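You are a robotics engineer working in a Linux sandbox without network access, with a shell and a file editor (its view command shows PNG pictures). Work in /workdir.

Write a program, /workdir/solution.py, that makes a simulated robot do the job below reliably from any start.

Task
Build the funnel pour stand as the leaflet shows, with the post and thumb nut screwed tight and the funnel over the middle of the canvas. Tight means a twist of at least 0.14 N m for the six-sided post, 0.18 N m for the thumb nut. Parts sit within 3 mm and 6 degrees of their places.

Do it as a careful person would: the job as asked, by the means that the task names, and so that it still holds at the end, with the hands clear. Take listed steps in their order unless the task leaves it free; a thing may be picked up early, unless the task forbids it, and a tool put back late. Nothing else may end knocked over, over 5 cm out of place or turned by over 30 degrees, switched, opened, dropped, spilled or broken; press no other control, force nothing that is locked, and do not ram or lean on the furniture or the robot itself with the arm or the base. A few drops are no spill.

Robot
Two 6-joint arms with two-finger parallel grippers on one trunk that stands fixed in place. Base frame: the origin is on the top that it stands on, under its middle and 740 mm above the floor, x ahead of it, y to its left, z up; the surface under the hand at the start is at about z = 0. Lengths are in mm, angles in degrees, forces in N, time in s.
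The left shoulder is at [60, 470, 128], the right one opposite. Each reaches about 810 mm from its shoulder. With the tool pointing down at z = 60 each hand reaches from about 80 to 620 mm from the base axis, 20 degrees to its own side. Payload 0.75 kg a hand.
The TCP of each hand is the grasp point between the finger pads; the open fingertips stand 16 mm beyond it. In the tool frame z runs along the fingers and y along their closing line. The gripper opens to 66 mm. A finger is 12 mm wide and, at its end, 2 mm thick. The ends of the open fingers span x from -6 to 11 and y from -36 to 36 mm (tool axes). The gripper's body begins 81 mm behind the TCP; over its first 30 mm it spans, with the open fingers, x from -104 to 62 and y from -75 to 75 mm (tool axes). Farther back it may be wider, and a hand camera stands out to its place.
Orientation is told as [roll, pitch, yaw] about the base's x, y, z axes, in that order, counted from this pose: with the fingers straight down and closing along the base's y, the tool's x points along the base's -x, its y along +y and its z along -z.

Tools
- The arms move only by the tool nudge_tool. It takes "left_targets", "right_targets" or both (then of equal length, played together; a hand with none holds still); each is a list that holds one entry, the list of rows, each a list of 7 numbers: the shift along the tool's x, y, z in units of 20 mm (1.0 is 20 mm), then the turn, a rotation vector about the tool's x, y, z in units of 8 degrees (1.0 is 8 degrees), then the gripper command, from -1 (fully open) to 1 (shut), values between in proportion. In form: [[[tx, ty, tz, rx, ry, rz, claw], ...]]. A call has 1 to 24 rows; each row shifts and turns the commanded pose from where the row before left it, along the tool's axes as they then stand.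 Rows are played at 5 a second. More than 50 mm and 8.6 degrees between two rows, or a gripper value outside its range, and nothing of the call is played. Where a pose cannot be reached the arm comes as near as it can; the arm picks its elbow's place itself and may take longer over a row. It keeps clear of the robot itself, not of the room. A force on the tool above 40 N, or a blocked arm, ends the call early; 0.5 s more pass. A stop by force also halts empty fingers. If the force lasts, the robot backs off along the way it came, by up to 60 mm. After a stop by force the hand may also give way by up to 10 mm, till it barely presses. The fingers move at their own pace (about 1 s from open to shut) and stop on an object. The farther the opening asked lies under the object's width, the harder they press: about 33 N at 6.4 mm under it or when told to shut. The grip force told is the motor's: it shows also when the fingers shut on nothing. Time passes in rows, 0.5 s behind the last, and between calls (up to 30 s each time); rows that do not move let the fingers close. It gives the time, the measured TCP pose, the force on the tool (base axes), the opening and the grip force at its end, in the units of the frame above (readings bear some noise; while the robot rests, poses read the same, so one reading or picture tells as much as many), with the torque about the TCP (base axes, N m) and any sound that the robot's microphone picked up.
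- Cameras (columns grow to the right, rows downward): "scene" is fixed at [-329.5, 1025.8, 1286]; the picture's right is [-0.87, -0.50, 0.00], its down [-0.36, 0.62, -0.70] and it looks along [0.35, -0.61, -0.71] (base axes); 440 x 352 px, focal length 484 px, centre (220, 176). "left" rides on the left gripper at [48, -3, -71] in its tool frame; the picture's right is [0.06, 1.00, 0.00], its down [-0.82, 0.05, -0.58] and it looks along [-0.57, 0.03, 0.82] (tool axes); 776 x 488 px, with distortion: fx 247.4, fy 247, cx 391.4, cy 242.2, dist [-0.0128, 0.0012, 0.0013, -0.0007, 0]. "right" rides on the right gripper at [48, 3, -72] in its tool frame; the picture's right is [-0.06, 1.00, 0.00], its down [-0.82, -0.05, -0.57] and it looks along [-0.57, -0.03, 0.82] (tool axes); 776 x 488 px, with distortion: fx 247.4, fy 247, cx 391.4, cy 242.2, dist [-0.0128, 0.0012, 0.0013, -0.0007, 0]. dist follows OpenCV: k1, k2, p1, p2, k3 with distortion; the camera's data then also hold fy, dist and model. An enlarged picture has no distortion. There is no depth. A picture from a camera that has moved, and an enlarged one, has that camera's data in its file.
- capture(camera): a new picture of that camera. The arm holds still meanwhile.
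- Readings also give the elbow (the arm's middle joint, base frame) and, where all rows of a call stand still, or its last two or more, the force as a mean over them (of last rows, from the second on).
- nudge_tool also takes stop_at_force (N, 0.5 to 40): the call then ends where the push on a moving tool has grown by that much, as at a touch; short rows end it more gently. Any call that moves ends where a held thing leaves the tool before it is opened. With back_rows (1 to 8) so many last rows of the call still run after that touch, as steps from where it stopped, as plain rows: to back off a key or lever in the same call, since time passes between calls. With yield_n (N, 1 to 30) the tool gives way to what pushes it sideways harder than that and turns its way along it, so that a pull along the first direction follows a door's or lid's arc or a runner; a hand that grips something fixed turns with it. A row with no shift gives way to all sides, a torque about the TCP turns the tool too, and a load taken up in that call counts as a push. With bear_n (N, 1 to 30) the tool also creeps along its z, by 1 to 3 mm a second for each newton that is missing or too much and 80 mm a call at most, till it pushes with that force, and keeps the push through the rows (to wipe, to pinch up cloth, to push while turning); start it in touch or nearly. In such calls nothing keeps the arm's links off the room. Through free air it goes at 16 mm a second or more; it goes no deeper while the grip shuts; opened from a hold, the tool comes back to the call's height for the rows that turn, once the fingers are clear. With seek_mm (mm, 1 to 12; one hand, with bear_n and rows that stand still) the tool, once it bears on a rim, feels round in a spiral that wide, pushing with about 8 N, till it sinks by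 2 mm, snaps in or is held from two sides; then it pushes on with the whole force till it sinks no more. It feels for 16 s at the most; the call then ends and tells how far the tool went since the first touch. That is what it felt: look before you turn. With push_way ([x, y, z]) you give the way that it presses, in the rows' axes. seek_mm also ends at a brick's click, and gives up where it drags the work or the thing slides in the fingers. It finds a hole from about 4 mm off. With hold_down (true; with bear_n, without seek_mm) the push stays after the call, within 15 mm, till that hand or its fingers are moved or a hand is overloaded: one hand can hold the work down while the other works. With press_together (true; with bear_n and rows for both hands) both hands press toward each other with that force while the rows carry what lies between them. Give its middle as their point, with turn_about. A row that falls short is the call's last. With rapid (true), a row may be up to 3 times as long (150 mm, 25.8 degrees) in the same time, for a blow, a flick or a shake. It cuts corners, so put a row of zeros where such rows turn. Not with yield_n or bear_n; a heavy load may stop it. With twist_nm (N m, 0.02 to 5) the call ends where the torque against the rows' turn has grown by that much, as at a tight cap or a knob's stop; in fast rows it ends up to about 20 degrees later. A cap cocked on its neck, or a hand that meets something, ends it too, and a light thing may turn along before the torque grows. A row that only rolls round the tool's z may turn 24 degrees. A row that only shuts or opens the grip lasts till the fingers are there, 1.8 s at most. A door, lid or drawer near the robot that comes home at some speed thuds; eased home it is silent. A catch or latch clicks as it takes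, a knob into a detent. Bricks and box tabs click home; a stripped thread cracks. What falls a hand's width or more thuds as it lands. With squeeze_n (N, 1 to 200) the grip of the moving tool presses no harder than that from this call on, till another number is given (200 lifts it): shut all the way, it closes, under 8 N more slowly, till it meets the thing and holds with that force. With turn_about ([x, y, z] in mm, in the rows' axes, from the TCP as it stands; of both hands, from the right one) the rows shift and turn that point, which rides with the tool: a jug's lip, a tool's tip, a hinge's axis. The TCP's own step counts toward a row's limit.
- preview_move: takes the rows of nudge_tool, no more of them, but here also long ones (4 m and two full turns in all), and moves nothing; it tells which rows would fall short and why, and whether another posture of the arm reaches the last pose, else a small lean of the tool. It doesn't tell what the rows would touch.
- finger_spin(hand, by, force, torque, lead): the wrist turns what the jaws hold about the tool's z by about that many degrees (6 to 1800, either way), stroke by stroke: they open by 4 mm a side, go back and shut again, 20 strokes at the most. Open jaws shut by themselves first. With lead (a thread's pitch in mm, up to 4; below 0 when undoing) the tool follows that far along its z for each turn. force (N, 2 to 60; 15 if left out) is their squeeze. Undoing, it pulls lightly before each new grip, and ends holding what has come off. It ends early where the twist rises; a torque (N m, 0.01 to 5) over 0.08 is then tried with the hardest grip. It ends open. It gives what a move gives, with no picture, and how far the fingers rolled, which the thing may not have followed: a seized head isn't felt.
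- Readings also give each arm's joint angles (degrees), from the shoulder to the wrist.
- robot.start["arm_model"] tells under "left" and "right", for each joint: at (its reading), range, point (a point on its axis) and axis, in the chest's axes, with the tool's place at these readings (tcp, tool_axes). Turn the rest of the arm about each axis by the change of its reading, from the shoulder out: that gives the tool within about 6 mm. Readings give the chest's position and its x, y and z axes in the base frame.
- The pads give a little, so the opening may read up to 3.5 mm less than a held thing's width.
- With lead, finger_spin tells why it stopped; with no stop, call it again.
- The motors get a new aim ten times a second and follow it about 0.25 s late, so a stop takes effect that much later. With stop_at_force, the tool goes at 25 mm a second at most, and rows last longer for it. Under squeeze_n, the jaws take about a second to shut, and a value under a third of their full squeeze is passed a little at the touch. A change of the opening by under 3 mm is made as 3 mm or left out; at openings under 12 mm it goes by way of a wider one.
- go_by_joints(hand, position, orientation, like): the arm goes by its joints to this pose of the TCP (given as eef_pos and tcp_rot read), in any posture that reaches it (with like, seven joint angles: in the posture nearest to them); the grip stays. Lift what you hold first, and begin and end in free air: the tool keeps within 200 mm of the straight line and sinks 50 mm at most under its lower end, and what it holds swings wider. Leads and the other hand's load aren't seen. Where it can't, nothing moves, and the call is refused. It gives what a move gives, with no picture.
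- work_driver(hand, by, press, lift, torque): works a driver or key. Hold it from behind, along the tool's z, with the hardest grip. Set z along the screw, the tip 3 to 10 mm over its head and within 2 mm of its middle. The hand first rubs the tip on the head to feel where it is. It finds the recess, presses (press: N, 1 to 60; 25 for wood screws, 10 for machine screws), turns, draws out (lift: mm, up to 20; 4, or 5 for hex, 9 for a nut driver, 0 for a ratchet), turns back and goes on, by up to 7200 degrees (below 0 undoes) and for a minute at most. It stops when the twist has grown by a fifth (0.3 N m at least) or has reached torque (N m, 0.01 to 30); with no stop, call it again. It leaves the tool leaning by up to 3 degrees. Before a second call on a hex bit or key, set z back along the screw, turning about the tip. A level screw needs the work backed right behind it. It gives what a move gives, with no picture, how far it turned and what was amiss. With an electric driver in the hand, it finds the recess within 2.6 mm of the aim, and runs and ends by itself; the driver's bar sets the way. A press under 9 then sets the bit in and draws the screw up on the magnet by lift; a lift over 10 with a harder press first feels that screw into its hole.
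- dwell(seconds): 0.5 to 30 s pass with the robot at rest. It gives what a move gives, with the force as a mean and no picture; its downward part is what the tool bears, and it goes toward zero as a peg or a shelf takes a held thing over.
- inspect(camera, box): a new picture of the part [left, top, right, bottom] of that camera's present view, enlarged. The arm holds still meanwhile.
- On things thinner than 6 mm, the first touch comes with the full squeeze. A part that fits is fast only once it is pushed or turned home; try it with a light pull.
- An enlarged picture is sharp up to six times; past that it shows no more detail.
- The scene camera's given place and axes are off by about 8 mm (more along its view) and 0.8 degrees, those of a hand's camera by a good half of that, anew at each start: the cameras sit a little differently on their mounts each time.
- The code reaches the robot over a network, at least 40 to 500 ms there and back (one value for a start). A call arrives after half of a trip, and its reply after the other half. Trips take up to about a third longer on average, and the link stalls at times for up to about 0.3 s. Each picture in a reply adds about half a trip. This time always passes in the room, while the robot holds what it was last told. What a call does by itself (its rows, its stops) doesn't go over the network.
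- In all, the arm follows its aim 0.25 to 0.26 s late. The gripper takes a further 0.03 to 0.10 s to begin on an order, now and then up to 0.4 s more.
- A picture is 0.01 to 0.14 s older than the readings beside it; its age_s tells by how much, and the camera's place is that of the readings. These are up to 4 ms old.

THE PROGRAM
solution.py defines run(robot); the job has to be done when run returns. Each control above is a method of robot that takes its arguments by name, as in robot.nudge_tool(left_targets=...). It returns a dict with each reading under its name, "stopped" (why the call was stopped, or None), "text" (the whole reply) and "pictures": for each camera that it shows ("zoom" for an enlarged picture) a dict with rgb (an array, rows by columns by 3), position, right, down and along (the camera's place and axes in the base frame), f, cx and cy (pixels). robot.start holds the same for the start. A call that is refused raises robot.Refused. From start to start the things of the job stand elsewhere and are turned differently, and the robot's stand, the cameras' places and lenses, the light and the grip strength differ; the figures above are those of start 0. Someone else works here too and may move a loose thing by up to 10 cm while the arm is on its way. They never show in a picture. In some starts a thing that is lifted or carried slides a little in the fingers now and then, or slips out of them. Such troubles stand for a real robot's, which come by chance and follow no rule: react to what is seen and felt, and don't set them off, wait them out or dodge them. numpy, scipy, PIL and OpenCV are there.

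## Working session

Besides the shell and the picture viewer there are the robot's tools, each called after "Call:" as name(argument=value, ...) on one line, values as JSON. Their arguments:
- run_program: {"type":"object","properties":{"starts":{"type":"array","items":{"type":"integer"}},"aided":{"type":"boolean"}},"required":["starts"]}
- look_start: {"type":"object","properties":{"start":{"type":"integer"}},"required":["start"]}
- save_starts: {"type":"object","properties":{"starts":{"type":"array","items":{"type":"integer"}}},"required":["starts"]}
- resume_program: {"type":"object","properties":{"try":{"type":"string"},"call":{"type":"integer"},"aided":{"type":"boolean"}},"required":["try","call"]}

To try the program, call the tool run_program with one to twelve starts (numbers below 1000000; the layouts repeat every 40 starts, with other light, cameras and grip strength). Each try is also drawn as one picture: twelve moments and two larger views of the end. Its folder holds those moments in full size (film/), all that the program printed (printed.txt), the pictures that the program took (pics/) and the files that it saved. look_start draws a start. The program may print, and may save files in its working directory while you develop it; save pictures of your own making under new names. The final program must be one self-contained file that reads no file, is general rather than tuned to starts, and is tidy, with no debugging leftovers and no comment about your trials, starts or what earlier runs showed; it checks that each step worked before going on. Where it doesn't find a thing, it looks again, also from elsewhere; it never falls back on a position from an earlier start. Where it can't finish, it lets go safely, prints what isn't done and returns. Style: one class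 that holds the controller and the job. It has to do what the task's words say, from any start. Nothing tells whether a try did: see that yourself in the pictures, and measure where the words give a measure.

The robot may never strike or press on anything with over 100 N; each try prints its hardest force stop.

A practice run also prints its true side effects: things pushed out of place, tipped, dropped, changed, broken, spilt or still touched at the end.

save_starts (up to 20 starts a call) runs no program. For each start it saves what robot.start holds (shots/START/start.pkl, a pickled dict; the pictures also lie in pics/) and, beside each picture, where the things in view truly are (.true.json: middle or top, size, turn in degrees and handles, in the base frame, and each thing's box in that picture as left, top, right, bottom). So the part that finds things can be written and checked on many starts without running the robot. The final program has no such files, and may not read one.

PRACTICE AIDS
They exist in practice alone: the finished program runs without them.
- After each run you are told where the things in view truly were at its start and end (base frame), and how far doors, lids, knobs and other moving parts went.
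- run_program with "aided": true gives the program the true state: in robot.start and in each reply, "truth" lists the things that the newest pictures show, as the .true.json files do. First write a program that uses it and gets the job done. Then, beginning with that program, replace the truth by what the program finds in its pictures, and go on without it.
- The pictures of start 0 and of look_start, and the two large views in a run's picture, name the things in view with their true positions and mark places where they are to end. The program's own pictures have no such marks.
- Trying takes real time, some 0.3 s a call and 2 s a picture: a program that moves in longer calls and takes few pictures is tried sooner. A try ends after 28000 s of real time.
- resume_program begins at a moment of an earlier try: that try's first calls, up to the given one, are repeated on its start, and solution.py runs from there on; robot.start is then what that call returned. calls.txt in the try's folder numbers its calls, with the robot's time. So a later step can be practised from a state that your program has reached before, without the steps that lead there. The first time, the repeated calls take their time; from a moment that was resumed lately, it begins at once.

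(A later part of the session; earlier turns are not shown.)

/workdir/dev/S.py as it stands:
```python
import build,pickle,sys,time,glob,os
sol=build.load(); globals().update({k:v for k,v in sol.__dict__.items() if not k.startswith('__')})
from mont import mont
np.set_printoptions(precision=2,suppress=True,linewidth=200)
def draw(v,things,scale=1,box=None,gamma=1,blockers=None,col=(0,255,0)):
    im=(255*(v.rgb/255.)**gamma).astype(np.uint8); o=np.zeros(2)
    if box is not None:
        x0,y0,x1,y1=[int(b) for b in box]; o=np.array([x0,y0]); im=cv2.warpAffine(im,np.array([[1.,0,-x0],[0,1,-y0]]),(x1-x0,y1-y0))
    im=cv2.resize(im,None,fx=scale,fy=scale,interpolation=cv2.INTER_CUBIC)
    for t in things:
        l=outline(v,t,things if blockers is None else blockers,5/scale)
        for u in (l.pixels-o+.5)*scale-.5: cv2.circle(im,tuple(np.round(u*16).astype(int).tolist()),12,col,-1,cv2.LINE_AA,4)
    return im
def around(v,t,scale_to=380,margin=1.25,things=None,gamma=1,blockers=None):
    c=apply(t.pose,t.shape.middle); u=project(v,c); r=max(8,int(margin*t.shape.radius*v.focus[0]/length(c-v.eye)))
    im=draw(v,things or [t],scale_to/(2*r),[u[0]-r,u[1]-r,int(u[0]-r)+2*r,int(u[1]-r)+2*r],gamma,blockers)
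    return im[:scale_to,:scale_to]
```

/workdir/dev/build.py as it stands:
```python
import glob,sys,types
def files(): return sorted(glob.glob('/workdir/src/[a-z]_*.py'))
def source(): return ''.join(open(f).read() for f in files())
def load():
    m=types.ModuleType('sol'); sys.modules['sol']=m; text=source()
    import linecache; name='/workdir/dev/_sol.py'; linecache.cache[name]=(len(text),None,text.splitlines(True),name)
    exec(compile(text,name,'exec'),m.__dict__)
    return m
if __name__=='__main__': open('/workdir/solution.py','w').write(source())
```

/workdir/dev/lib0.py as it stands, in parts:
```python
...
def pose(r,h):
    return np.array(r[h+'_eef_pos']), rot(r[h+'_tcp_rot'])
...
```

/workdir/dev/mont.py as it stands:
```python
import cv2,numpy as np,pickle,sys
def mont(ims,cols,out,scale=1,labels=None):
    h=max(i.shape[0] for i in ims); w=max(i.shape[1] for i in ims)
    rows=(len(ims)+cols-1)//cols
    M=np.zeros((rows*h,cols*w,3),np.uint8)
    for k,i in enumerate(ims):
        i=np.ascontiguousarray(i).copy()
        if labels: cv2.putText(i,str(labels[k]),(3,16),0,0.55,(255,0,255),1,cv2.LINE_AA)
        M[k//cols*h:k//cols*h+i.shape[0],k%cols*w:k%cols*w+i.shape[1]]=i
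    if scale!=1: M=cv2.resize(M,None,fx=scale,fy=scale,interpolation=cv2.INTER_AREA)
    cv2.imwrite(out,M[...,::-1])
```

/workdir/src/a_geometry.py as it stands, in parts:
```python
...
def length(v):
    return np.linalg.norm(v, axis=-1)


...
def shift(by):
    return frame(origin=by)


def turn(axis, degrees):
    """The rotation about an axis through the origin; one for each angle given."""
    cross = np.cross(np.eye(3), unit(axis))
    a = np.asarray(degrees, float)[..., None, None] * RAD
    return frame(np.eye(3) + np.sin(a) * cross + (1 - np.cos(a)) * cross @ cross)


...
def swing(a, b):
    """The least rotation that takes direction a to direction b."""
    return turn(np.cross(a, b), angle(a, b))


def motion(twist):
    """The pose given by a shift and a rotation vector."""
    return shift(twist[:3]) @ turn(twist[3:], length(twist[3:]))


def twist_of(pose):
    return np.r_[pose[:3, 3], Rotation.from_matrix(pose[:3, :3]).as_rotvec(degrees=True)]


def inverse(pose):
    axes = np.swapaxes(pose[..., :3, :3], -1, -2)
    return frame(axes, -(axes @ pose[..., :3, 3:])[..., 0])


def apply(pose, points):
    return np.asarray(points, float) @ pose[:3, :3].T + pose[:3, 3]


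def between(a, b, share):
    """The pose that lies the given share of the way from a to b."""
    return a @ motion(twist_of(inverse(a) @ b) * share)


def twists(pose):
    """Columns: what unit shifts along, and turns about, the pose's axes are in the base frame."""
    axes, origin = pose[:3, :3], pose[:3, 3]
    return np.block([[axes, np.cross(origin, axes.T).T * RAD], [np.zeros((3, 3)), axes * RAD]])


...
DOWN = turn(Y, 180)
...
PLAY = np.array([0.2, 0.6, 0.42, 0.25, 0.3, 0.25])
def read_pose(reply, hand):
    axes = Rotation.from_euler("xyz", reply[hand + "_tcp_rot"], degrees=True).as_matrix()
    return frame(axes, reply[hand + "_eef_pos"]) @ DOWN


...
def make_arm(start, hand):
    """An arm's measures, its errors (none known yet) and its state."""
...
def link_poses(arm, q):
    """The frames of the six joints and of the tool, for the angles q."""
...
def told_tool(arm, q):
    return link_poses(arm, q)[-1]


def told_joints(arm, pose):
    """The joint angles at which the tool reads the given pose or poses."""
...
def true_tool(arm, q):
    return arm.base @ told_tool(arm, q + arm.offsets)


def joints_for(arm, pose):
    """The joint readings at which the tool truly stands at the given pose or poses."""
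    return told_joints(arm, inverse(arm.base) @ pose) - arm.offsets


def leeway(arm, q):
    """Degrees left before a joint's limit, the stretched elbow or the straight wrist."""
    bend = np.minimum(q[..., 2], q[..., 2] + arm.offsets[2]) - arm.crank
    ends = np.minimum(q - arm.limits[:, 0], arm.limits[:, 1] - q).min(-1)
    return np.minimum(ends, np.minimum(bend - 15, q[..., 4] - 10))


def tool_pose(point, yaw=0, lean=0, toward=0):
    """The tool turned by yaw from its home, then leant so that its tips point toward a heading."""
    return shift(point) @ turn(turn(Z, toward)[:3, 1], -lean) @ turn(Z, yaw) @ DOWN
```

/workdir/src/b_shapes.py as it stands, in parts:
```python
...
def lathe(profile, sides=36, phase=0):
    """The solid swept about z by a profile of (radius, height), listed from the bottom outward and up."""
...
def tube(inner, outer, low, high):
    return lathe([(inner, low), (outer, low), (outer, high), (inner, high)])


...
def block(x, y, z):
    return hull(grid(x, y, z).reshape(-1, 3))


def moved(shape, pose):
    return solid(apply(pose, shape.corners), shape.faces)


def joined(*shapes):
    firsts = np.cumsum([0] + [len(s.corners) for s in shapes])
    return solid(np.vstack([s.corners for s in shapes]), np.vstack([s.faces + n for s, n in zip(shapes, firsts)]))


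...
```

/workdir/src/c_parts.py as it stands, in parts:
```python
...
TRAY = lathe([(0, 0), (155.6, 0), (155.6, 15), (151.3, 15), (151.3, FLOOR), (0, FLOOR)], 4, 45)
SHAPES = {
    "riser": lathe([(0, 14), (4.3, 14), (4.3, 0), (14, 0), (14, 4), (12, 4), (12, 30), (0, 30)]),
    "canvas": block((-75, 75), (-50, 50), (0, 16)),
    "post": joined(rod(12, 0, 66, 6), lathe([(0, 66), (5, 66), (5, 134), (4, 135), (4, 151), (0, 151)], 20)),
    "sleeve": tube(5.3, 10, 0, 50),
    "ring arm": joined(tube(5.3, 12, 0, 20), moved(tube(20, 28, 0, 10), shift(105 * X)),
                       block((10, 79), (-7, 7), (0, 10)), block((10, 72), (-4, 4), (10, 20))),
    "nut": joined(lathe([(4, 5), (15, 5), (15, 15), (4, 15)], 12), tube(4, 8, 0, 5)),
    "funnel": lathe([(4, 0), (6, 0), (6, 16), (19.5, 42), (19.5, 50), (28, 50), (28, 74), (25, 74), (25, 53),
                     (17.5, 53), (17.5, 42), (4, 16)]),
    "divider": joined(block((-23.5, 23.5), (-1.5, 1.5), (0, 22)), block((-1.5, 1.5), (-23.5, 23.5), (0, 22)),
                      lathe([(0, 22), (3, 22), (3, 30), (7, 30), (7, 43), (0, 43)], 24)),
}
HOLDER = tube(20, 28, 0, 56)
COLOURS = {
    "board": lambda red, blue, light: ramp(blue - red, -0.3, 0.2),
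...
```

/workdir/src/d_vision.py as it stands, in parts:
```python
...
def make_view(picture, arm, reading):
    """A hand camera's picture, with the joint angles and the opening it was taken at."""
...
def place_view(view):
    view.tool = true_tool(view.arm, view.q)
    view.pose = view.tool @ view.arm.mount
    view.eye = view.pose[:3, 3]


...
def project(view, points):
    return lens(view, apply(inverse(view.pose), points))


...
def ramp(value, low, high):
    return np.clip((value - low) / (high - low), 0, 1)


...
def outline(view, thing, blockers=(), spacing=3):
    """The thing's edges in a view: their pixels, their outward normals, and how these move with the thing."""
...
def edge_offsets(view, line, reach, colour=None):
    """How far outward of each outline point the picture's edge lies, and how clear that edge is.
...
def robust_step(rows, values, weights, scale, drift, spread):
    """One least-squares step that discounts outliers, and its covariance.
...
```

View /workdir/pics/a.png

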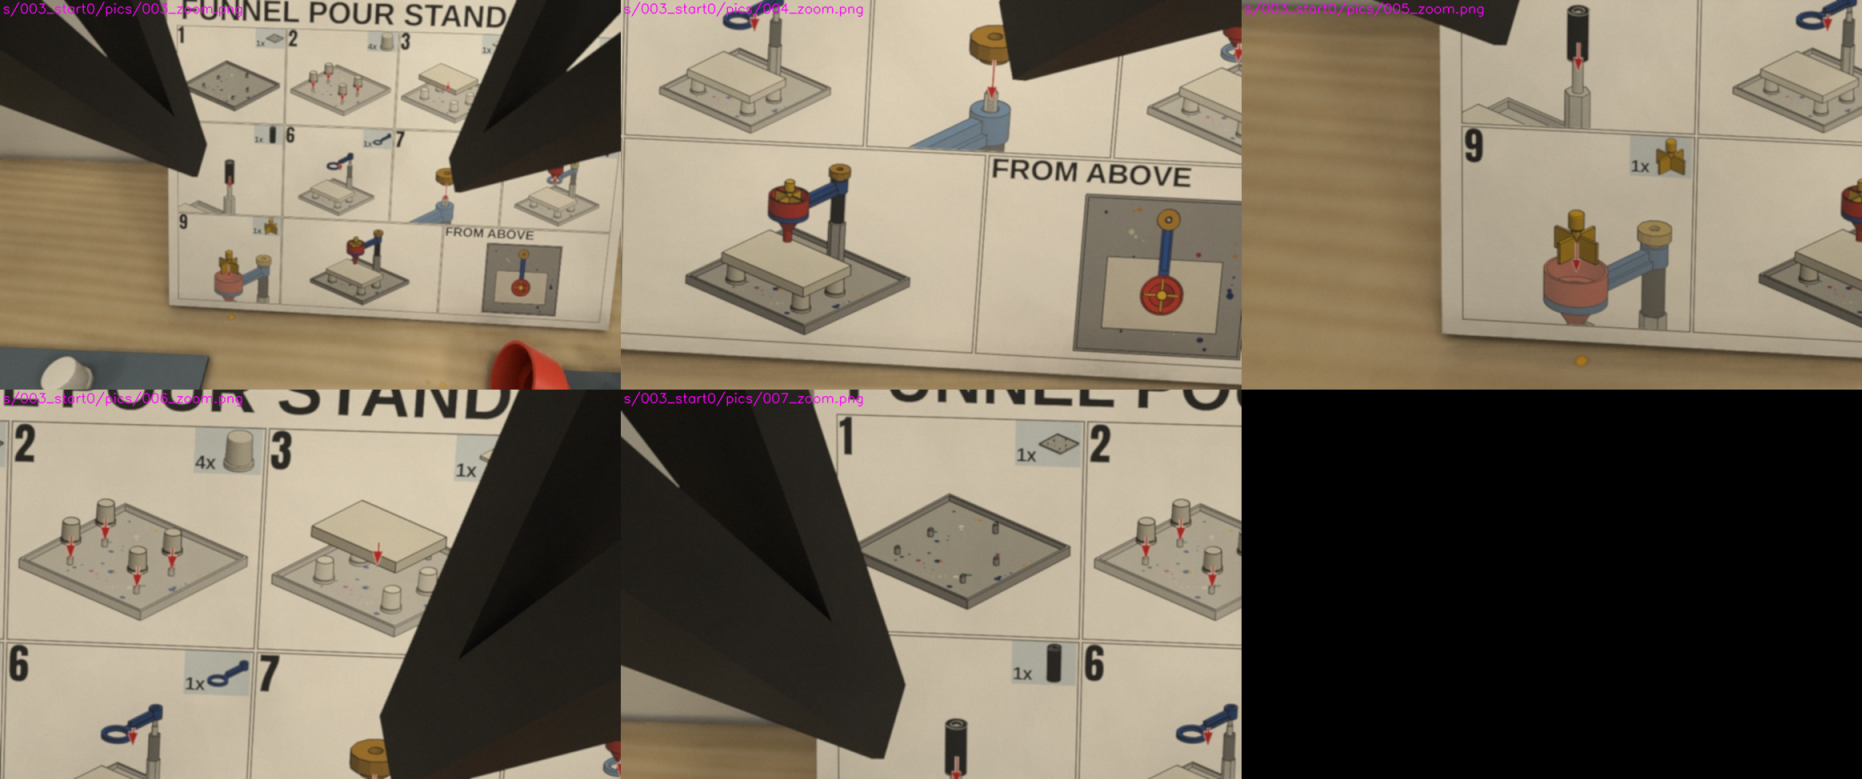

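```bash
cd /workdir; python3 - <<'E'
import re
s=open('src/c_parts.py').read()
a=s.index('SHAPES = {'); b=s.index('COLOURS = {')
s=s[:a]+'''SHAPES = {
    "riser": lathe([(0, 14), (4.3, 14), (4.3, 0), (14, 0), (14, 4.5), (12.35, 4.5), (11.55, 30), (0, 30)]),
    "canvas": block((-75, 75), (-50, 50), (0, 16)),
    "post": joined(rod(12, 0, 68, 6), lathe([(0, 68), (5, 68), (5, 137), (3.7, 137), (3.7, 151), (0, 151)], 20)),
    "sleeve": tube(5.3, 10, 0, 50),
    "ring arm": joined(tube(5.3, 12, 0, 20), moved(tube(20, 28, 0, 8), shift(105 * X)),
                       block((10, 79), (-7, 7), (0, 8)), block((10, 71), (-4, 4), (8, 17))),
    "nut": joined(lathe([(4.2, 5), (15, 5), (15, 15), (4.2, 15)], 12), tube(4.2, 8.5, 0, 5)),
    "funnel": lathe([(4, 0), (6, 0), (6, 18), (19.2, 40.5), (19.2, 50), (28, 50), (28, 74), (25, 74), (25, 53),
                     (17, 53), (17, 41), (4, 18)]),
    "divider": joined(block((-23.4, 23.4), (-1.5, 1.5), (0, 21)), block((-1.5, 1.5), (-23.4, 23.4), (0, 21)),
                      lathe([(0, 21), (4, 21), (4, 29), (7, 29), (7, 43), (0, 43)], 24)),
}
HOLDER = tube(20.3, 29, 0, 56)
'''+s[b:]
open('src/c_parts.py','w').write(s)
E
cat > src/m_control.py <<'E'


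# ---------------------------------------------------------------- the controller and the job

class FunnelStand:
    def __init__(self, robot):
        self.robot = robot
        self.left, self.right = self.arms = [make_arm(robot.start, hand) for hand in ("left", "right")]
        self.things = []
        self.note(robot.start)

    # ------------------------------------------------------------ moving

    def note(self, reply):
        self.reading = reply
        for arm in self.arms:
            arm.q = told_joints(arm, read_pose(reply, arm.hand))
            arm.gap = reply[arm.hand + "_finger_gap"]
            arm.tool = true_tool(arm, arm.q)
            if arm.held:
                arm.held.pose = arm.tool @ arm.grip
        return reply

    def send(self, arm, moves, **options):
        rows = [[*(move[:3] / 20).tolist(), *(move[3:] / 8).tolist(), float(arm.claw)] for move in moves]
        return self.note(self.robot.nudge_tool(**{arm.hand + "_targets": [rows]}, **options))

    def follow(self, arm, path, touching=False, **options):
        """Leads the joints through a list of angles, ahead of them by the play that their friction causes."""
        play, aims = np.clip(arm.play, -PLAY, PLAY), [arm.q + arm.play]
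        for last, q in zip([arm.q, *path], path):
            way = np.sign(q - last)
            play = play + way * np.maximum(0.7 * PLAY - way * play, 0) * ramp(abs(q - last), 0, 0.1)
            aims.append(q + play)
        poses = told_tool(arm, np.array(aims) + SAG)
        moves = [twist_of(move) for move in inverse(poses[:-1]) @ poses[1:]]
        for first in range(0, len(moves), 24):
            reply = self.send(arm, moves[first:first + 24], **options)
            if reply["stopped"]:
                arm.play = np.zeros(6)
                return False
        arm.play = aims[-1] - arm.q if touching else np.clip(aims[-1] - arm.q, -PLAY, PLAY)
        return True

    def glide(self, arm, goal, stride=12, **options):
        """Moves the tool in a straight line, by about that many mm a row."""
        move = twist_of(inverse(arm.tool) @ goal)
        count = 2 + int(max(length(move[:3]) / stride, length(move[3:]) / min(stride, 6)))
        poses = np.array([between(arm.tool, goal, (k + 1) / count) for k in range(count)])
        return self.follow(arm, joints_for(arm, poses), **options)

    def settle(self, arm, goal, within=0.6, tries=4):
        for _ in range(tries):
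            miss = twist_of(inverse(arm.tool) @ goal)
            if length(miss * [1, 1, 0.5, 0.8, 0.8, 0.5]) < within:
                break
            self.glide(arm, goal)

    def swing_to(self, arm, q):
        """Moves the joints together to the given angles."""
        poses = told_tool(arm, np.linspace(arm.q, q, 21))
        moves = np.array([twist_of(move) for move in inverse(poses[:-1]) @ poses[1:]])
        count = 2 + int(20 * max(length(moves[:, :3]).max() / 30, length(moves[:, 3:]).max() / 6.5))
        return self.follow(arm, np.linspace(arm.q, q, count + 1)[1:])

    def set_gap(self, arm, gap, squeeze=200):
        arm.claw = 1 - gap / 33
        return self.send(arm, np.zeros((2, 6)), squeeze_n=squeeze)

    # ------------------------------------------------------------ looking

    def look(self, arm, point=None, radius=None):
        """A picture from the hand; enlarged around a point if one is given."""
        self.note(self.robot.dwell(seconds=0.5))
        if point is None:
            reply = self.note(self.robot.capture(camera=arm.hand))
            return make_view(reply["pictures"][arm.hand], arm, reply)
        wide = make_view(self.robot.start["pictures"][arm.hand], arm, self.reading)
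        wide.q = arm.q
        place_view(wide)
        pixels = project(wide, point + radius * np.r_[np.eye(3), -np.eye(3)])
        box = np.clip([pixels.min(0), pixels.max(0)], 0, wide.size).round().astype(int)
        reply = self.note(self.robot.inspect(camera=arm.hand, box=box.ravel().tolist()))
        return make_view(reply["pictures"]["zoom"], arm, reply)
E
sed -i 's/^PLAY = .*/&\nSAG = np.array([0, -0.5, -0.7, 0, 0, 0])/' src/a_geometry.py
cat > dev/tail.py <<'E'


# ================================================================ development harness
import pickle, time, sys, os, traceback
sys.path.insert(0, '/workdir/dev')
np.set_printoptions(precision=2, suppress=True, linewidth=200)
_out = open('out.txt', 'a')
def log(*a):
    print(*a, file=_out, flush=True)
class Recorder:
    def __init__(s, robot):
        s.r = robot; s.start = robot.start; s.Refused = robot.Refused; s.n = 0; s.f = open('calls.pkl', 'wb'); pickle.dump(('start', {}, robot.start), s.f)
    def __getattr__(s, name):
        fn = getattr(s.r, name)
        def call(**kw):
            s.n += 1
            try: rep = fn(**kw)
            except s.r.Refused as e:
                log('REFUSED', s.n, name, e); pickle.dump((name, kw, str(e)), s.f); raise
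            pickle.dump((name, kw, dict(rep)), s.f); s.f.flush()
            if rep.get('stopped'): log('  #%d' % s.n, name, 'STOP', rep['stopped'])
            return rep
        return call
def load_cal(job, name):
    C = pickle.load(open('/workdir/dev/' + name + '.cal', 'rb'))
    for a in job.arms: a.offsets, a.base, a.mount, a.told_mount = C[a.hand]
    job.note(job.reading)
def status(job, arm, tag='', goal=None):
    r = job.reading
    log('#%d' % job.robot.n, tag, 'tcp', arm.tool[:3, 3], 'z', arm.tool[:3, 2], '' if goal is None else 'miss %s' % (arm.tool[:3, 3] - goal[:3, 3]), 'F', np.array(r[arm.hand + '_contact_force']), 'T', np.array(r[arm.hand + '_wrist_torque']), 'gap', arm.gap, r[arm.hand + '_grasp_force'])
def said(job):
    log('   >>', ' | '.join(l for l in job.reading['text'].splitlines() if not l.startswith(('left_', 'right_', 'chest', 't:'))))
E
cat > dev/mk.py <<'E'
import sys,build
open('/workdir/solution.py','w').write(build.source()+open('/workdir/dev/tail.py').read()+''.join(open('/workdir/dev/'+f).read() for f in sys.argv[1:]))
E
cat > dev/p1.py <<'E'
def run(robot):
    J = FunnelStand(Recorder(robot)); load_cal(J, '007_start39'); L, R = J.arms; rng = np.random.default_rng(0)
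    def go(a, T): J.swing_to(a, joints_for(a, T)); status(J, a, 'swing', T)
    go(L, tool_pose([200, 330, 250], -30))
    # absolute reference for the lag
    data = []
    for P in ([250, -250, 200], [300, -20, 120], [400, -250, 220], [200, -100, 80]):
        T = tool_pose(P, 30); T0 = T @ DOWN
        J.note(J.robot.go_by_joints(hand='right', position=P, orientation=[0, 0, 30]))
        for k in range(10):
            d = np.r_[rng.normal(0, 5, 3), rng.normal(0, 1, 3)]
            J.send(R, [d / 2, d / 2, d * 0, d * 0, d * 0]); T = T @ motion(d / 2) @ motion(d / 2)
            data.append((told_joints(R, T), R.q, J.reading['right_contact_force'], J.reading['right_wrist_torque']))
    pickle.dump(data, open('lag.pkl', 'wb'))
    # drag the pan by its near rim
    J.set_gap(R, 24)
    T = tool_pose([196.5, 10, 20 + 6], 90)
    go(R, shift(60 * Z) @ T); J.settle(R, shift(20 * Z) @ T); status(J, R, 'hover', shift(20 * Z) @ T)
    J.look(R); J.glide(R, T); status(J, R, 'down', T)
    J.set_gap(R, 0); status(J, R, 'shut', T); said(J); J.look(R)
    for k in range(1, 6):
        G = shift([-20 * k, -3 * k, 0]) @ T
        J.glide(R, G, stride=6); status(J, R, 'drag', G); said(J)
    J.look(R); J.set_gap(R, 20); status(J, R, 'open', G); J.glide(R, shift(80 * Z) @ R.tool); J.look(R)
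E
cd dev; python3 mk.py p1.py
```

```text
(no output)
```

Call:
run_program(starts=[39])

```text
start 39: the program crashed; ended at 91 s after 53 calls; force stops 0; side effects: none; picture: runs/013_start39/film.png
truly, at the start (base frame, mm): drip pan middle [305.0, 10.0, 11.0], turned -90.0 degrees; canvas riser middle [352.0, 229.0, 21.0], turned -71.0 degrees; canvas riser middle [393.0, 322.0, 21.0], turned 126.0 degrees; canvas riser middle [358.0, 174.0, 21.0], turned 178.0 degrees; small canvas middle [275.0, 275.0, 49.0], turned -90.0 degrees; spacer sleeve middle [416.0, -262.0, 31.0], turned 179.0 degrees; ring arm middle [285.0, -300.0, 16.0], turned -90.0 degrees; pouring funnel middle [439.0, -111.0, 20.0], turned 169.0 degrees; funnel divider middle [288.0, -225.0, 28.0], turned -119.0 degrees; six-sided post middle [405.0, -335.0, 82.0], turned 90.0 degrees; thumb nut middle [183.0, -232.0, 11.0], turned -86.0 degrees; funnel board middle [315.0, -255.0, 31.0], turned -90.0 degrees; funnel stand leaflet middle [585.0, 10.0, 133.0], turned -90.0 degrees; riser board middle [315.0, 275.0, 21.0], turned -90.0 degrees; red painting t-shirt middle [256.0, -529.0, 35.0], its own corners (two of the hem, then the upper outer ends) [[196.0, -553.0, 1.0], [247.0, -506.0, 1.0], [362.0, -540.0, 1.0], [280.0, -568.0, 1.0]], the middle of its top edge [272.0, -550.0, 77.0], 17% lying open
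truly, at the end (base frame, mm): drip pan middle [305.0, 10.0, 11.0], turned -90.0 degrees; canvas riser middle [352.0, 229.0, 21.0], turned -71.0 degrees; canvas riser middle [393.0, 322.0, 21.0], turned 126.0 degrees; canvas riser middle [358.0, 174.0, 21.0], turned 178.0 degrees; canvas riser middle [211.0, 177.0, 21.0], turned 51.0 degrees; small canvas middle [275.0, 275.0, 49.0], turned -90.0 degrees; spacer sleeve middle [416.0, -262.0, 31.0], turned 179.0 degrees; ring arm middle [285.0, -300.0, 16.0], turned -90.0 degrees; pouring funnel middle [439.0, -111.0, 20.0], turned 169.0 degrees; funnel divider middle [288.0, -225.0, 28.0], turned -119.0 degrees; six-sided post middle [405.0, -335.0, 82.0], turned 90.0 degrees; thumb nut middle [183.0, -232.0, 11.0], turned -86.0 degrees; riser board middle [315.0, 275.0, 21.0], turned -90.0 degrees; funnel board middle [315.0, -255.0, 31.0], turned -90.0 degrees; yellow towel middle [285.0, 536.0, 22.0], its own corners [[229.0, 580.0, 1.0], [191.0, 496.0, 28.0], [217.0, 469.0, 1.0], [425.0, 474.0, 3.0]], 28% lying open; funnel stand leaflet middle [585.0, 10.0, 133.0], turned -90.0 degrees
Traceback (most recent call last):
  File "solution.py", line 604, in run
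    J.look(R); J.glide(R, T); status(J, R, 'down', T)
    ~~~~~~^^^
  File "solution.py", line 545, in look
    reply = self.note(self.robot.capture(camera=arm.hand))
  File "solution.py", line 486, in note
    arm.q = told_joints(arm, read_pose(reply, arm.hand))
                             ~~~~~~~~~^^^^^^^^^^^^^^^^^
  File "solution.py", line 116, in read_pose
    axes = Rotation.from_euler("xyz", reply[hand + "_tcp_rot"], degrees=True).as_matrix()
                                      ~~~~~^^^^^^^^^^^^^^^^^^^
KeyError: 'left_tcp_rot'
```

```bash
cd /workdir; sed -i 's/reply = self.note(self.robot.capture(camera=arm.hand))/reply = self.robot.capture(camera=arm.hand)/; s/return make_view(reply\["pictures"\]\[arm.hand\], arm, reply)/return make_view(reply["pictures"][arm.hand], arm, self.reading)/; s/reply = self.note(self.robot.inspect(camera=arm.hand, box=box.ravel().tolist()))/reply = self.robot.inspect(camera=arm.hand, box=box.ravel().tolist())/; s/return make_view(reply\["pictures"\]\["zoom"\], arm, reply)/return make_view(reply["pictures"]["zoom"], arm, self.reading)/' src/m_control.py; cat runs/013_start39/out.txt; cd dev; cat > t16.py <<'E'
from S import *
D=pickle.load(open('../runs/013_start39/lag.pkl','rb')); f=open('../runs/013_start39/calls.pkl','rb'); st=pickle.load(f)[2]; a=make_arm(st,'right')
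L=[];Tq=[];Q=[]
for aim,q,F,T in D:
    P=link_poses(a,q); tcp=P[-1][:3,3]
    ax=[P[0][:3,2],P[1][:3,1],P[2][:3,1],P[3][:3,2],P[4][:3,1],P[5][:3,2]]
    tau=[dot(w,np.cross((tcp-p[:3,3])/1000,F)+T) for w,p in zip(ax,P)]
    L.append(aim-q);Tq.append(tau);Q.append(q)
L=np.array(L);Tq=np.array(Tq)
for g in range(4):
    s=slice(10*g,10*g+10); print('q',Q[10*g])
    for j in range(6):
        k=np.polyfit(Tq[s,j],L[s,j],1); print('  j',j,'lag range',L[s,j].min().round(2),L[s,j].max().round(2),'tau',Tq[s,j].min().round(2),Tq[s,j].max().round(2),'fit',k,'res',np.std(L[s,j]-np.polyval(k,Tq[s,j])).round(3))
E
python3 t16.py
```

```text
#1 swing tcp [200.18 330.1  254.63] z [ 0.01 -0.01 -1.  ] miss [0.18 0.1  4.63] F [ 3.9 -5.4  6.2] T [ 0.06  0.29 -0.02] gap 66.0 0.0
#47 swing tcp [195.69   9.72  89.13] z [ 0.    0.01 -1.  ] miss [-0.81 -0.28  3.13] F [ -2.8 -10.2  -0.3] T [ 0.   -0.12  0.01] gap 23.6 0.1
#51 hover tcp [196.47   9.61  45.72] z [ 0. -0. -1.] miss [-0.03 -0.39 -0.28] F [-0.6 -2.2 -2.9] T [-0.14 -0.05  0.02] gap 23.6 0.1
q [ 49.25 -12.13 110.44  -0.27  82.42  19.58]
  j 0 lag range -0.26 0.13 tau -0.44 0.23 fit [-0.09 -0.03] res 0.117
  j 1 lag range -1.19 0.02 tau -0.66 0.55 fit [ 0.28 -0.56] res 0.4
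  j 2 lag range -0.94 -0.0 tau -3.04 2.79 fit [-0.12 -0.41] res 0.165
  j 3 lag range -0.27 0.22 tau -0.22 0.26 fit [ 0.07 -0.02] res 0.127
  j 4 lag range -0.42 0.46 tau -1.73 1.74 fit [ 0.01 -0.07] res 0.268
  j 5 lag range -0.3 0.19 tau -0.03 0.03 fit [ 1.57 -0.01] res 0.153
q [61.27 33.01 65.03  0.3  82.84 31.13]
  j 0 lag range -0.27 0.14 tau -0.24 0.67 fit [-0.13 -0.01] res 0.114
  j 1 lag range -2.29 -0.14 tau -1.93 2.13 fit [-0.04 -1.12] res 0.798
  j 2 lag range -1.28 0.38 tau -4.47 3.98 fit [-0.13 -0.51] res 0.221
  j 3 lag range -0.19 0.3 tau -0.16 0.18 fit [-0.41  0.08] res 0.147
  j 4 lag range -0.63 0.59 tau -3.44 2.52 fit [0.12 0.03] res 0.221
  j 5 lag range -0.47 0.37 tau -0.04 0.01 fit [-2.72  0.06] res 0.213
q [32.85  9.52 81.66  1.27 90.58  2.36]
  j 0 lag range -0.22 0.25 tau -0.46 0.43 fit [-0.34 -0.06] res 0.1
  j 1 lag range -1.77 -0.15 tau -1.54 1.69 fit [ 0.04 -0.91] res 0.531
  j 2 lag range -0.98 0.09 tau -3.53 3.44 fit [-0.14 -0.48] res 0.198
  j 3 lag range -0.33 0.24 tau -0.23 0.15 fit [-0.07  0.  ] res 0.157
  j 4 lag range -0.53 0.37 tau -2.42 1.92 fit [ 0.14 -0.03] res 0.215
  j 5 lag range -0.31 0.29 tau -0.05 0.04 fit [-2.38 -0.07] res 0.162
q [ 68.8   12.85 103.93  -0.2   63.63  39.29]
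  j 0 lag range -0.15 0.19 tau -0.61 0.49 fit [-0.01  0.01] res 0.119
  j 1 lag range -1.7 -0.32 tau -1.23 0.93 fit [-0.21 -0.92] res 0.498
  j 2 lag range -0.71 0.14 tau -3.69 3.39 fit [-0.1  -0.32] res 0.162
  j 3 lag range -0.21 0.18 tau -0.16 0.3 fit [-0.53 -0.04] res 0.093
  j 4 lag range -0.62 0.24 tau -2.26 1.8 fit [ 0.11 -0.09] res 0.225
  j 5 lag range -0.2 0.55 tau -0.06 0.06 fit [-0.76  0.11] res 0.217
```

```bash
cd /workdir/dev; python3 - <<'E'
s=open('p1.py').read()
a=s.index('    # absolute'); b=s.index('    # drag')
open('p1.py','w').write(s[:a]+s[b:])
E
python3 mk.py p1.py
```

```text
(no output)
```

Call:
run_program(starts=[39])

```text
start 39: the program ran to its end; ended at 36 s after 24 calls; force stops 0; side effects: none; picture: runs/014_start39/film.png
truly, at the start (base frame, mm): drip pan middle [305.0, 10.0, 11.0], turned -90.0 degrees; canvas riser middle [352.0, 229.0, 21.0], turned -71.0 degrees; canvas riser middle [393.0, 322.0, 21.0], turned 126.0 degrees; canvas riser middle [358.0, 174.0, 21.0], turned 178.0 degrees; small canvas middle [275.0, 275.0, 49.0], turned -90.0 degrees; spacer sleeve middle [416.0, -262.0, 31.0], turned 179.0 degrees; ring arm middle [285.0, -300.0, 16.0], turned -90.0 degrees; pouring funnel middle [439.0, -111.0, 20.0], turned 169.0 degrees; funnel divider middle [288.0, -225.0, 28.0], turned -119.0 degrees; six-sided post middle [405.0, -335.0, 82.0], turned 90.0 degrees; thumb nut middle [183.0, -232.0, 11.0], turned -86.0 degrees; funnel board middle [315.0, -255.0, 31.0], turned -90.0 degrees; funnel stand leaflet middle [585.0, 10.0, 133.0], turned -90.0 degrees; riser board middle [315.0, 275.0, 21.0], turned -90.0 degrees; red painting t-shirt middle [256.0, -529.0, 35.0], its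 own corners (two of the hem, then the upper outer ends) [[196.0, -553.0, 1.0], [247.0, -506.0, 1.0], [362.0, -540.0, 1.0], [280.0, -568.0, 1.0]], the middle of its top edge [272.0, -550.0, 77.0], 17% lying open
truly, at the end (base frame, mm): drip pan middle [234.0, -2.0, 11.0], turned -91.0 degrees; canvas riser middle [352.0, 229.0, 21.0], turned -71.0 degrees; canvas riser middle [393.0, 322.0, 21.0], turned 126.0 degrees; canvas riser middle [358.0, 174.0, 21.0], turned 178.0 degrees; canvas riser middle [211.0, 177.0, 21.0], turned 51.0 degrees; small canvas middle [275.0, 275.0, 49.0], turned -90.0 degrees; spacer sleeve middle [416.0, -262.0, 31.0], turned 179.0 degrees; ring arm middle [285.0, -300.0, 16.0], turned -90.0 degrees; pouring funnel middle [439.0, -111.0, 20.0], turned 169.0 degrees; funnel divider middle [288.0, -225.0, 28.0], turned -119.0 degrees; six-sided post middle [405.0, -335.0, 82.0], turned 90.0 degrees; thumb nut middle [183.0, -232.0, 11.0], turned -86.0 degrees; riser board middle [315.0, 275.0, 21.0], turned -90.0 degrees; yellow towel middle [285.0, 536.0, 22.0], its own corners [[229.0, 580.0, 1.0], [191.0, 496.0, 28.0], [217.0, 469.0, 1.0], [425.0, 474.0, 3.0]], 28% lying open; funnel board middle [315.0, -255.0, 31.0], turned -90.0 degrees
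```

```bash
cd /workdir; cat runs/014*/out.txt
```

```text
#1 swing tcp [199.85 329.88 254.55] z [ 0.01 -0.01 -1.  ] miss [-0.15 -0.12  4.55] F [ 3.9 -5.4  6.4] T [ 0.1   0.33 -0.01] gap 66.0 0.0
#3 swing tcp [193.19   9.86  84.54] z [-0.01 -0.   -1.  ] miss [-3.31 -0.14 -1.46] F [ -2.7 -12.3  -0.6] T [-0.26  0.01  0.02] gap 23.6 0.1
#7 hover tcp [197.16  10.    45.11] z [ 0. -0. -1.] miss [ 0.66  0.   -0.89] F [ 1.   1.2 -2.7] T [-0.33  0.02  0.06] gap 23.6 0.1
#10 down tcp [196.31  11.08  28.29] z [ 0.    0.01 -1.  ] miss [-0.19  1.08  2.29] F [0.6 1.9 4.3] T [-0.37  0.02  0.03] gap 23.6 0.0
#11 shut tcp [196.82  10.34  25.26] z [-0.  0. -1.] miss [ 0.32  0.34 -0.74] F [ 0.8 -1.9  2.3] T [0.2  0.03 0.03] gap 3.8 33.0
   >> right joints allow a turn about the tool's z of: [190.0, -150.0]
#14 drag tcp [195.93   8.6   25.45] z [ 0.02  0.02 -1.  ] miss [19.43  1.6  -0.55] F [11.5 19.1 -5. ] T [0.08 0.12 0.29] gap 4.0 33.0
   >> right joints allow a turn about the tool's z of: [190.0, -150.0]
#15 drag tcp [183.98  -1.02  25.89] z [ 0.02 -0.01 -1.  ] miss [27.48 -5.02 -0.11] F [18.9 14.9 -6. ] T [0.08 0.   0.52] gap 4.4 33.4
   >> right joints allow a turn about the tool's z of: [180.0, -160.0]
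#16 drag tcp [155.6   -2.29  26.21] z [ 0.01 -0.01 -1.  ] miss [19.1  -3.29  0.21] F [20.9 12.1 -2.6] T [-0.47 -0.2   0.64] gap 4.4 32.1
   >> right joints allow a turn about the tool's z of: [180.0, -60.0]
#17 drag tcp [137.55  -0.48  26.63] z [ 0.01 -0.01 -1.  ] miss [21.05  1.52  0.63] F [ 18.4  14.3 -10.5] T [-0.12 -0.08  0.52] gap 4.0 32.6
   >> right hand out of reach, approached as far as the arm can: row 3 (row 3: the arm would meet the robot's body; short by 4.0 mm and 0.0 degrees) | right joints allow a turn about the tool's z of: [0.0, 0.0]
#18 drag tcp [128.53   0.51  26.76] z [ 0.   -0.01 -1.  ] miss [32.03  5.51  0.76] F [15.4  5.6 -0.5] T [-0.19 -0.2   0.28] gap 4.0 33.4
   >> right hand out of reach, approached as far as the arm can: row 1 (row 1: the arm would meet the robot's body; short by 5.0 mm and 0.0 degrees) | right joints allow a turn about the tool's z of: [0.0, 0.0]
#21 open tcp [117.91   1.18  26.79] z [-0.01 -0.01 -1.  ] miss [21.41  6.18  0.79] F [13.1 11.5 -4.5] T [-0.37 -0.09  0.15] gap 21.6 6.1
```

```bash
cd /workdir/dev; cat > pc.py <<'E'
def fit(t, V, reaches, spread, colour=None, blockers=()):
    drift = np.zeros(6); spread = np.array(spread, float)
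    for reach in reaches:
        F = shift(apply(t.pose, t.shape.middle)); A = []; b = []; w = []
        for v in V:
            l = outline(v, t, blockers); z = v.focus[0] / 247; o, c = edge_offsets(v, l, reach * z, colour)
            A.append(l.wrench @ twists(F) / z); b.append(o / z); w.append(c)
        A = np.vstack(A); b = np.concatenate(b); w = np.concatenate(w)
        d, cov = robust_step(A, b, w * .1, reach / 4, drift, spread); drift += d; t.pose = F @ motion(d) @ inverse(F) @ t.pose
    return drift
def thing(n, p, yaw=0, R=np.eye(4)): return Record(name=n, shape=SHAPES[n], pose=shift(p) @ R @ turn(Z, yaw))
def go(J, a, T, up=230):
    if a.tool[2, 3] < up - 20:
        top = shift((up - a.tool[2, 3]) * Z) @ a.tool
        while leeway(a, joints_for(a, top)) < 0: top = shift(-5 * Z) @ top
        J.glide(a, top, stride=25)
    q = joints_for(a, T); assert leeway(a, q) > 0, q
    top = shift(max(up - T[2, 3], 0) * Z) @ T
    while leeway(a, joints_for(a, top)) < 0: top = shift(-5 * Z) @ top
    J.swing_to(a, joints_for(a, top)); J.glide(a, T, stride=25)
def pick(J, a, t, grasp, gap, squeeze=200, hover=45):
    J.set_gap(a, gap)
    G = grasp(t); go(J, a, G @ shift(-hover * Z))
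    v = J.look(a, apply(t.pose, t.shape.middle), t.shape.radius * 1.3); log('fit', fit(t, [v], [5, 4, 3, 2, 1, 1], [5, 5, .1, .01, .01, 5]))
    G = grasp(t); J.settle(a, G @ shift(-25 * Z), 1); J.glide(a, G); status(J, a, 'at grasp', G)
    J.set_gap(a, 0, squeeze); status(J, a, 'shut', G)
    a.held = t; a.grip = inverse(a.tool) @ t.pose
def inhand(J, a, spread=[2, 2, 2, 3, 3, 3]):
    t = a.held; v = J.look(a, apply(t.pose, t.shape.middle), t.shape.radius * 1.3); log('inhand', fit(t, [v], [5, 4, 3, 2, 1, 1], spread), 'axis', t.pose[:3, 2]); a.grip = inverse(a.tool) @ t.pose
E
cat > p2.py <<'E'
def run(robot):
    J = FunnelStand(Recorder(robot)); load_cal(J, '007_start39'); L, R = J.arms
    go(J, R, tool_pose([200, -330, 250], 30))
    pan = shift([305, 10, 0]) @ turn(Z, -90); pins = apply(pan, PINS); log(pins)
    t = thing('riser', [358, 174, 6])
    pick(J, L, t, lambda t: tool_pose(t.pose[:3, 3] + 24 * Z, -60), 40, 20)
    J.glide(L, shift(60 * Z) @ L.tool); inhand(J, L)
    P = pins[2]; at = lambda d: shift(P + d - t.pose[:3, 3]) @ L.tool
    goal = lambda d: shift(P + d) @ inverse(L.grip)
    G0 = tool_pose(P + 24 * Z, -60); go(J, L, shift(50 * Z) @ G0, 130)
    pin = Record(shape=PIN_SHAPE, pose=shift(P)); v = J.look(L, P + 20 * Z, 40); log('pin', fit(pin, [v], [3, 2, 1, 1], [3, 3, .1, .01, .01, .01], blockers=[t])); P = pin.pose[:3, 3]
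    def goal(d):
        T = tool_pose([0, 0, 0], -60); T = swing((T @ L.grip)[:3, 2], Z) @ T
        return shift(P + d - (T @ L.grip)[:3, 3]) @ T
    for off in ([0, 0], [1, 0], [0, 2], [-2, 0], [0, -3], [3, 0], [4, 0]):
        o = np.r_[off, 0.]
        J.settle(L, goal(o + 16 * Z)); status(J, L, 'over %s' % off, goal(0 * Z))
        J.glide(L, goal(o + 4 * Z), stride=3, touching=True); status(J, L, '  down', goal(0 * Z))
        J.glide(L, shift((goal(-2 * Z)[2, 3] - L.tool[2, 3]) * Z) @ L.tool, stride=3, touching=True); status(J, L, '  down', goal(0 * Z))
        if L.tool[2, 3] > goal(3 * Z)[2, 3]:
            J.send(L, np.zeros((3, 6)), bear_n=8, seek_mm=5); said(J); status(J, L, '  seek', goal(0 * Z)); L.play *= 0
        J.glide(L, shift(25 * Z) @ L.tool, stride=4); status(J, L, '  up', goal(0 * Z)); inhand(J, L)
    J.settle(L, goal(16 * Z)); J.glide(L, goal(-2 * Z), stride=3, touching=True); status(J, L, '  down', goal(0 * Z))
    J.set_gap(L, 34); L.held = None; J.glide(L, shift(50 * Z) @ L.tool); J.look(L, P, 40)
E
python3 mk.py pc.py p2.py
```

```text
(no output)
```

Call:
run_program(starts=[39])

```text
start 39: the program ran to its end; ended at 180 s after 92 calls; force stops 0; side effects: none; picture: runs/015_start39/film.png
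truly, at the start (base frame, mm): drip pan middle [305.0, 10.0, 11.0], turned -90.0 degrees; canvas riser middle [352.0, 229.0, 21.0], turned -71.0 degrees; canvas riser middle [393.0, 322.0, 21.0], turned 126.0 degrees; canvas riser middle [358.0, 174.0, 21.0], turned 178.0 degrees; small canvas middle [275.0, 275.0, 49.0], turned -90.0 degrees; spacer sleeve middle [416.0, -262.0, 31.0], turned 179.0 degrees; ring arm middle [285.0, -300.0, 16.0], turned -90.0 degrees; pouring funnel middle [439.0, -111.0, 20.0], turned 169.0 degrees; funnel divider middle [288.0, -225.0, 28.0], turned -119.0 degrees; six-sided post middle [405.0, -335.0, 82.0], turned 90.0 degrees; thumb nut middle [183.0, -232.0, 11.0], turned -86.0 degrees; funnel board middle [315.0, -255.0, 31.0], turned -90.0 degrees; funnel stand leaflet middle [585.0, 10.0, 133.0], turned -90.0 degrees; riser board middle [315.0, 275.0, 21.0], turned -90.0 degrees; red painting t-shirt middle [256.0, -529.0, 35.0], its own corners (two of the hem, then the upper outer ends) [[196.0, -553.0, 1.0], [247.0, -506.0, 1.0], [362.0, -540.0, 1.0], [280.0, -568.0, 1.0]], the middle of its top edge [272.0, -550.0, 77.0], 17% lying open
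truly, at the end (base frame, mm): drip pan middle [305.0, 10.0, 11.0], turned -90.0 degrees; canvas riser middle [352.0, 229.0, 21.0], turned -71.0 degrees; canvas riser middle [393.0, 322.0, 21.0], turned 126.0 degrees; canvas riser middle [244.0, 70.0, 23.0], turned -169.0 degrees; small canvas middle [275.0, 275.0, 49.0], turned -90.0 degrees; spacer sleeve middle [416.0, -262.0, 31.0], turned 179.0 degrees; ring arm middle [285.0, -300.0, 16.0], turned -90.0 degrees; pouring funnel middle [439.0, -111.0, 20.0], turned 169.0 degrees; funnel divider middle [288.0, -225.0, 28.0], turned -119.0 degrees; six-sided post middle [405.0, -335.0, 82.0], turned 90.0 degrees; thumb nut middle [183.0, -232.0, 11.0], turned -86.0 degrees; riser board middle [315.0, 275.0, 21.0], turned -90.0 degrees; funnel board middle [315.0, -255.0, 31.0], turned -90.0 degrees; red painting t-shirt middle [256.0, -529.0, 35.0], its own corners (two of the hem, then the upper outer ends) [[196.0, -553.0, 1.0], [247.0, -506.0, 1.0], [362.0, -540.0, 1.0], [280.0, -568.0, 1.0]], the middle of its top edge [272.0, -550.0, 77.0], 17% lying open; funnel stand leaflet middle [585.0, 10.0, 133.0], turned -90.0 degrees
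```

```bash
cd /workdir; cat runs/015*/out.txt | sed 's/tcp .* miss/miss/; s/ T \[[^]]*\]//'
```

```text
[[316.  70.   8.]
 [316. -50.   8.]
 [244.  70.   8.]
 [244. -50.   8.]]
fit [ 0.42 -0.01 -0.04 -0.   -0.    1.46]
#12 at grasp miss [ 1.96 -1.65  2.25] F [ 1.2 -2.   4.5] gap 40.0 0.0
#13 shut miss [ 0.96 -1.15  0.63] F [-0.6  1.6  4. ] gap 23.2 18.2
inhand [ 0.58  0.28 -0.61 -0.08 -0.17  0.59] axis [ 0.   -0.01  1.  ]
pin [ 0.2  -0.01 -0.   -0.   -0.    0.  ]
#22 over [0, 0] miss [-0.15  0.28 16.3 ] F [ 2.3 -2.4  5. ] gap 22.8 19.0
#23   down miss [-0.18 -0.56  3.61] F [ 1.  -1.6  5.6] gap 22.8 19.2
#24   down miss [ 0.07 -0.84 -0.37] F [-0.1 -0.4 10.3] gap 22.8 19.6
#25   up miss [-0.39  1.05 18.77] F [-0.9  0.6 -7.5] gap 22.8 19.1
inhand [ 0.03 -0.14 -0.25  0.4  -0.08 -0.57] axis [ 0.01 -0.02  1.  ]
#29 over [1, 0] miss [ 0.93 -0.21 15.78] F [  6.8 -14.6  -2.6] gap 22.8 19.5
#30   down miss [ 2.43 -1.16 10.61] F [ 0.5 -2.4 10.6] gap 22.8 19.5
#31   down miss [ 5.35 -5.18  8.59] F [ 0.2 -0.7 14.8] gap 22.8 19.3
  #32 nudge_tool STOP stopped in row 3 (left hand): it sank and bears again, or is held from two sides; the commanded pose is now the measured one
   >> left joints allow a turn about the tool's z of: [180.0, -160.0] | the left tool went since the first touch: [-2.7, 2.8, -6.1] | stopped in row 3 (left hand): it sank and bears again, or is held from two sides; the commanded pose is now the measured one
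#32   seek miss [ 2.35 -2.45  2.38] F [-3.2  5.  -1.7] gap 22.8 19.7
#33   up miss [ 1.54 -0.09 21.26] F [ 0.5 -0.3 -7.5] gap 22.8 19.2
inhand [-0.33  0.75  0.05  7.52  4.7  -0.91] axis [ 0.08 -0.1   0.99]
#39 over [0, 2] miss [ 1.14  1.74 17.04] F [-1.7  3.5  2.3] gap 22.8 19.8
#40   down miss [ 1.44 -0.57  7.12] F [ 2. -4.  6.] gap 22.8 19.3
#41   down miss [ 1.21 -0.74  1.13] F [-1.5  1.8 10.9] gap 22.8 19.0
#42   up miss [ 0.89  0.91 22.03] F [-1.1 -0.7 -8.1] gap 22.8 19.2
inhand [ 0.04 -0.11  1.27  4.85  5.38 -2.15] axis [ 0.09 -0.08  0.99]
#48 over [-2, 0] miss [-1.14 -0.26 16.64] F [ 2.8 -5.4 -0.2] gap 22.8 19.4
#49   down miss [-0.34  0.32  7.41] F [-0.3  1.3  3.8] gap 22.8 19.7
#50   down miss [ 0.15 -0.61  0.8 ] F [ 0.  -0.2  9.6] gap 22.8 19.0
#51   up miss [-0.66  0.91 23.7 ] F [ 0.1  0.3 -8.2] gap 22.8 19.3
inhand [ 0.22 -0.5  -0.24  3.04  1.27  0.35] axis [ 0.02 -0.05  1.  ]
#57 over [0, -3] miss [-0.24 -2.79 16.45] F [-4.4 10.2 -0.6] gap 22.8 19.5
#58   down miss [ 0.75 -6.24 11.09] F [ 0.1  0.6 11.9] gap 22.8 19.3
#59   down miss [  2.8  -10.76   9.8 ] F [-0.5  2.4 18.2] gap 22.8 18.8
   >> left joints allow a turn about the tool's z of: [180.0, -160.0] | the left tool went since the first touch: [0.2, -0.3, -0.2]
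#60   seek miss [  3.13 -11.78   9.39] F [-7.8  9.1  8.9] gap 22.6 19.2
#61   up miss [10.22 -4.38 19.29] F [ 0.1 -0.5 -8.6] gap 22.6 18.8
inhand [-0.21  0.35  0.69  7.08  2.25  1.7 ] axis [ 0.04 -0.12  0.99]
#67 over [3, 0] miss [ 3.08  0.4  15.62] F [-4.2  6.1  0.7] gap 22.6 19.4
#68   down miss [ 5.03 -2.96 11.18] F [ 0.  -0.8 13.3] gap 22.6 19.4
#69   down miss [ 7.48 -8.42 10.82] F [-2.3  3.6 18.8] gap 22.8 19.5
   >> left joints allow a turn about the tool's z of: [180.0, -160.0] | the left tool went since the first touch: [-1.9, 2.4, 0.2]
#70   seek miss [ 5.66 -6.4  10.95] F [-5.1  4.9  8.7] gap 22.8 19.0
#71   up miss [11.81  3.27 19.02] F [-0.4 -0.3 -8.7] gap 22.8 19.4
inhand [ 0.17 -0.3   0.15  5.52  2.93  0.29] axis [ 0.04 -0.1   0.99]
#77 over [4, 0] miss [ 3.47  0.17 16.13] F [-2.7  3.   1.1] gap 22.8 19.4
#78   down miss [ 5.8  -1.88 11.76] F [-2.4  3.9 13.8] gap 22.8 19.4
#79   down miss [ 7.93 -7.06 11.85] F [-1.5  2.  19.5] gap 22.8 18.9
  #80 nudge_tool STOP stopped in row 3 (left hand): it sank and bears again, or is held from two sides; the commanded pose is now the measured one
   >> left joints allow a turn about the tool's z of: [200.0, -150.0] | the left tool went since the first touch: [-0.6, -7.9, -10.8] | stopped in row 3 (left hand): it sank and bears again, or is held from two sides; the commanded pose is now the measured one
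#80   seek miss [  7.2  -15.21   1.2 ] F [0.7 0.1 0.3] gap 22.8 19.9
#81   up miss [  7.44 -13.11  20.64] F [ 0.8  0.  -8.2] gap 22.8 19.8
inhand [ 0.11 -0.14 -0.03  1.45  0.9   0.43] axis [-0.02  0.    1.  ]
#88   down miss [ 1.06 -0.93  3.31] F [ 3.1 -6.3  5.1] gap 22.8 19.6
```

```bash
cd /workdir/dev; cat > p3.py <<'E'
def run(robot):
    J = FunnelStand(Recorder(robot)); L, R = J.arms; rng = np.random.default_rng(int(abs(robot.start['left_eef_pos'][0]) * 10))
    J.note(J.robot.go_by_joints(hand='left', position=[200, 330, 250], orientation=[0, 0, -30]))
    data = []
    for g, (P, rpy) in enumerate((([250, -250, 220], [0, 0, 30]), ([280, -20, 110], [0, 0, 60]), ([300, 10, 190], [0, 0, 60]), ([220, -80, 100], [0, 0, 0]), ([380, 0, 160], [25, -15, 60]))):
        rep = J.note(J.robot.go_by_joints(hand='right', position=P, orientation=rpy))
        aim = told_joints(R, read_pose({'right_tcp_rot': rpy, 'right_eef_pos': P}, 'right')); home = aim.copy()
        data.append((g, 0, aim, R.q, rep['t']))
        for k in range(50):
            kind = rng.integers(6)
            d = rng.normal(0, 1, 6) * np.array([.3, .8, .6, .35, .5, .4]) * [0.3, 0.6, 1, 1.5, 2, 0][kind] - (0.3 * (aim - home) if kind < 5 else 0)
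            n = int(rng.choice([2, 4, 8])); T = told_tool(R, np.linspace(aim, aim + d, n + 1)); aim = aim + d
            rep = J.send(R, [twist_of(m) for m in inverse(T[:-1]) @ T[1:]])
            data.append((g, n, aim, R.q, rep['t']))
    pickle.dump(data, open('lag.pkl', 'wb'))
E
python3 mk.py p3.py
```

```text
(no output)
```

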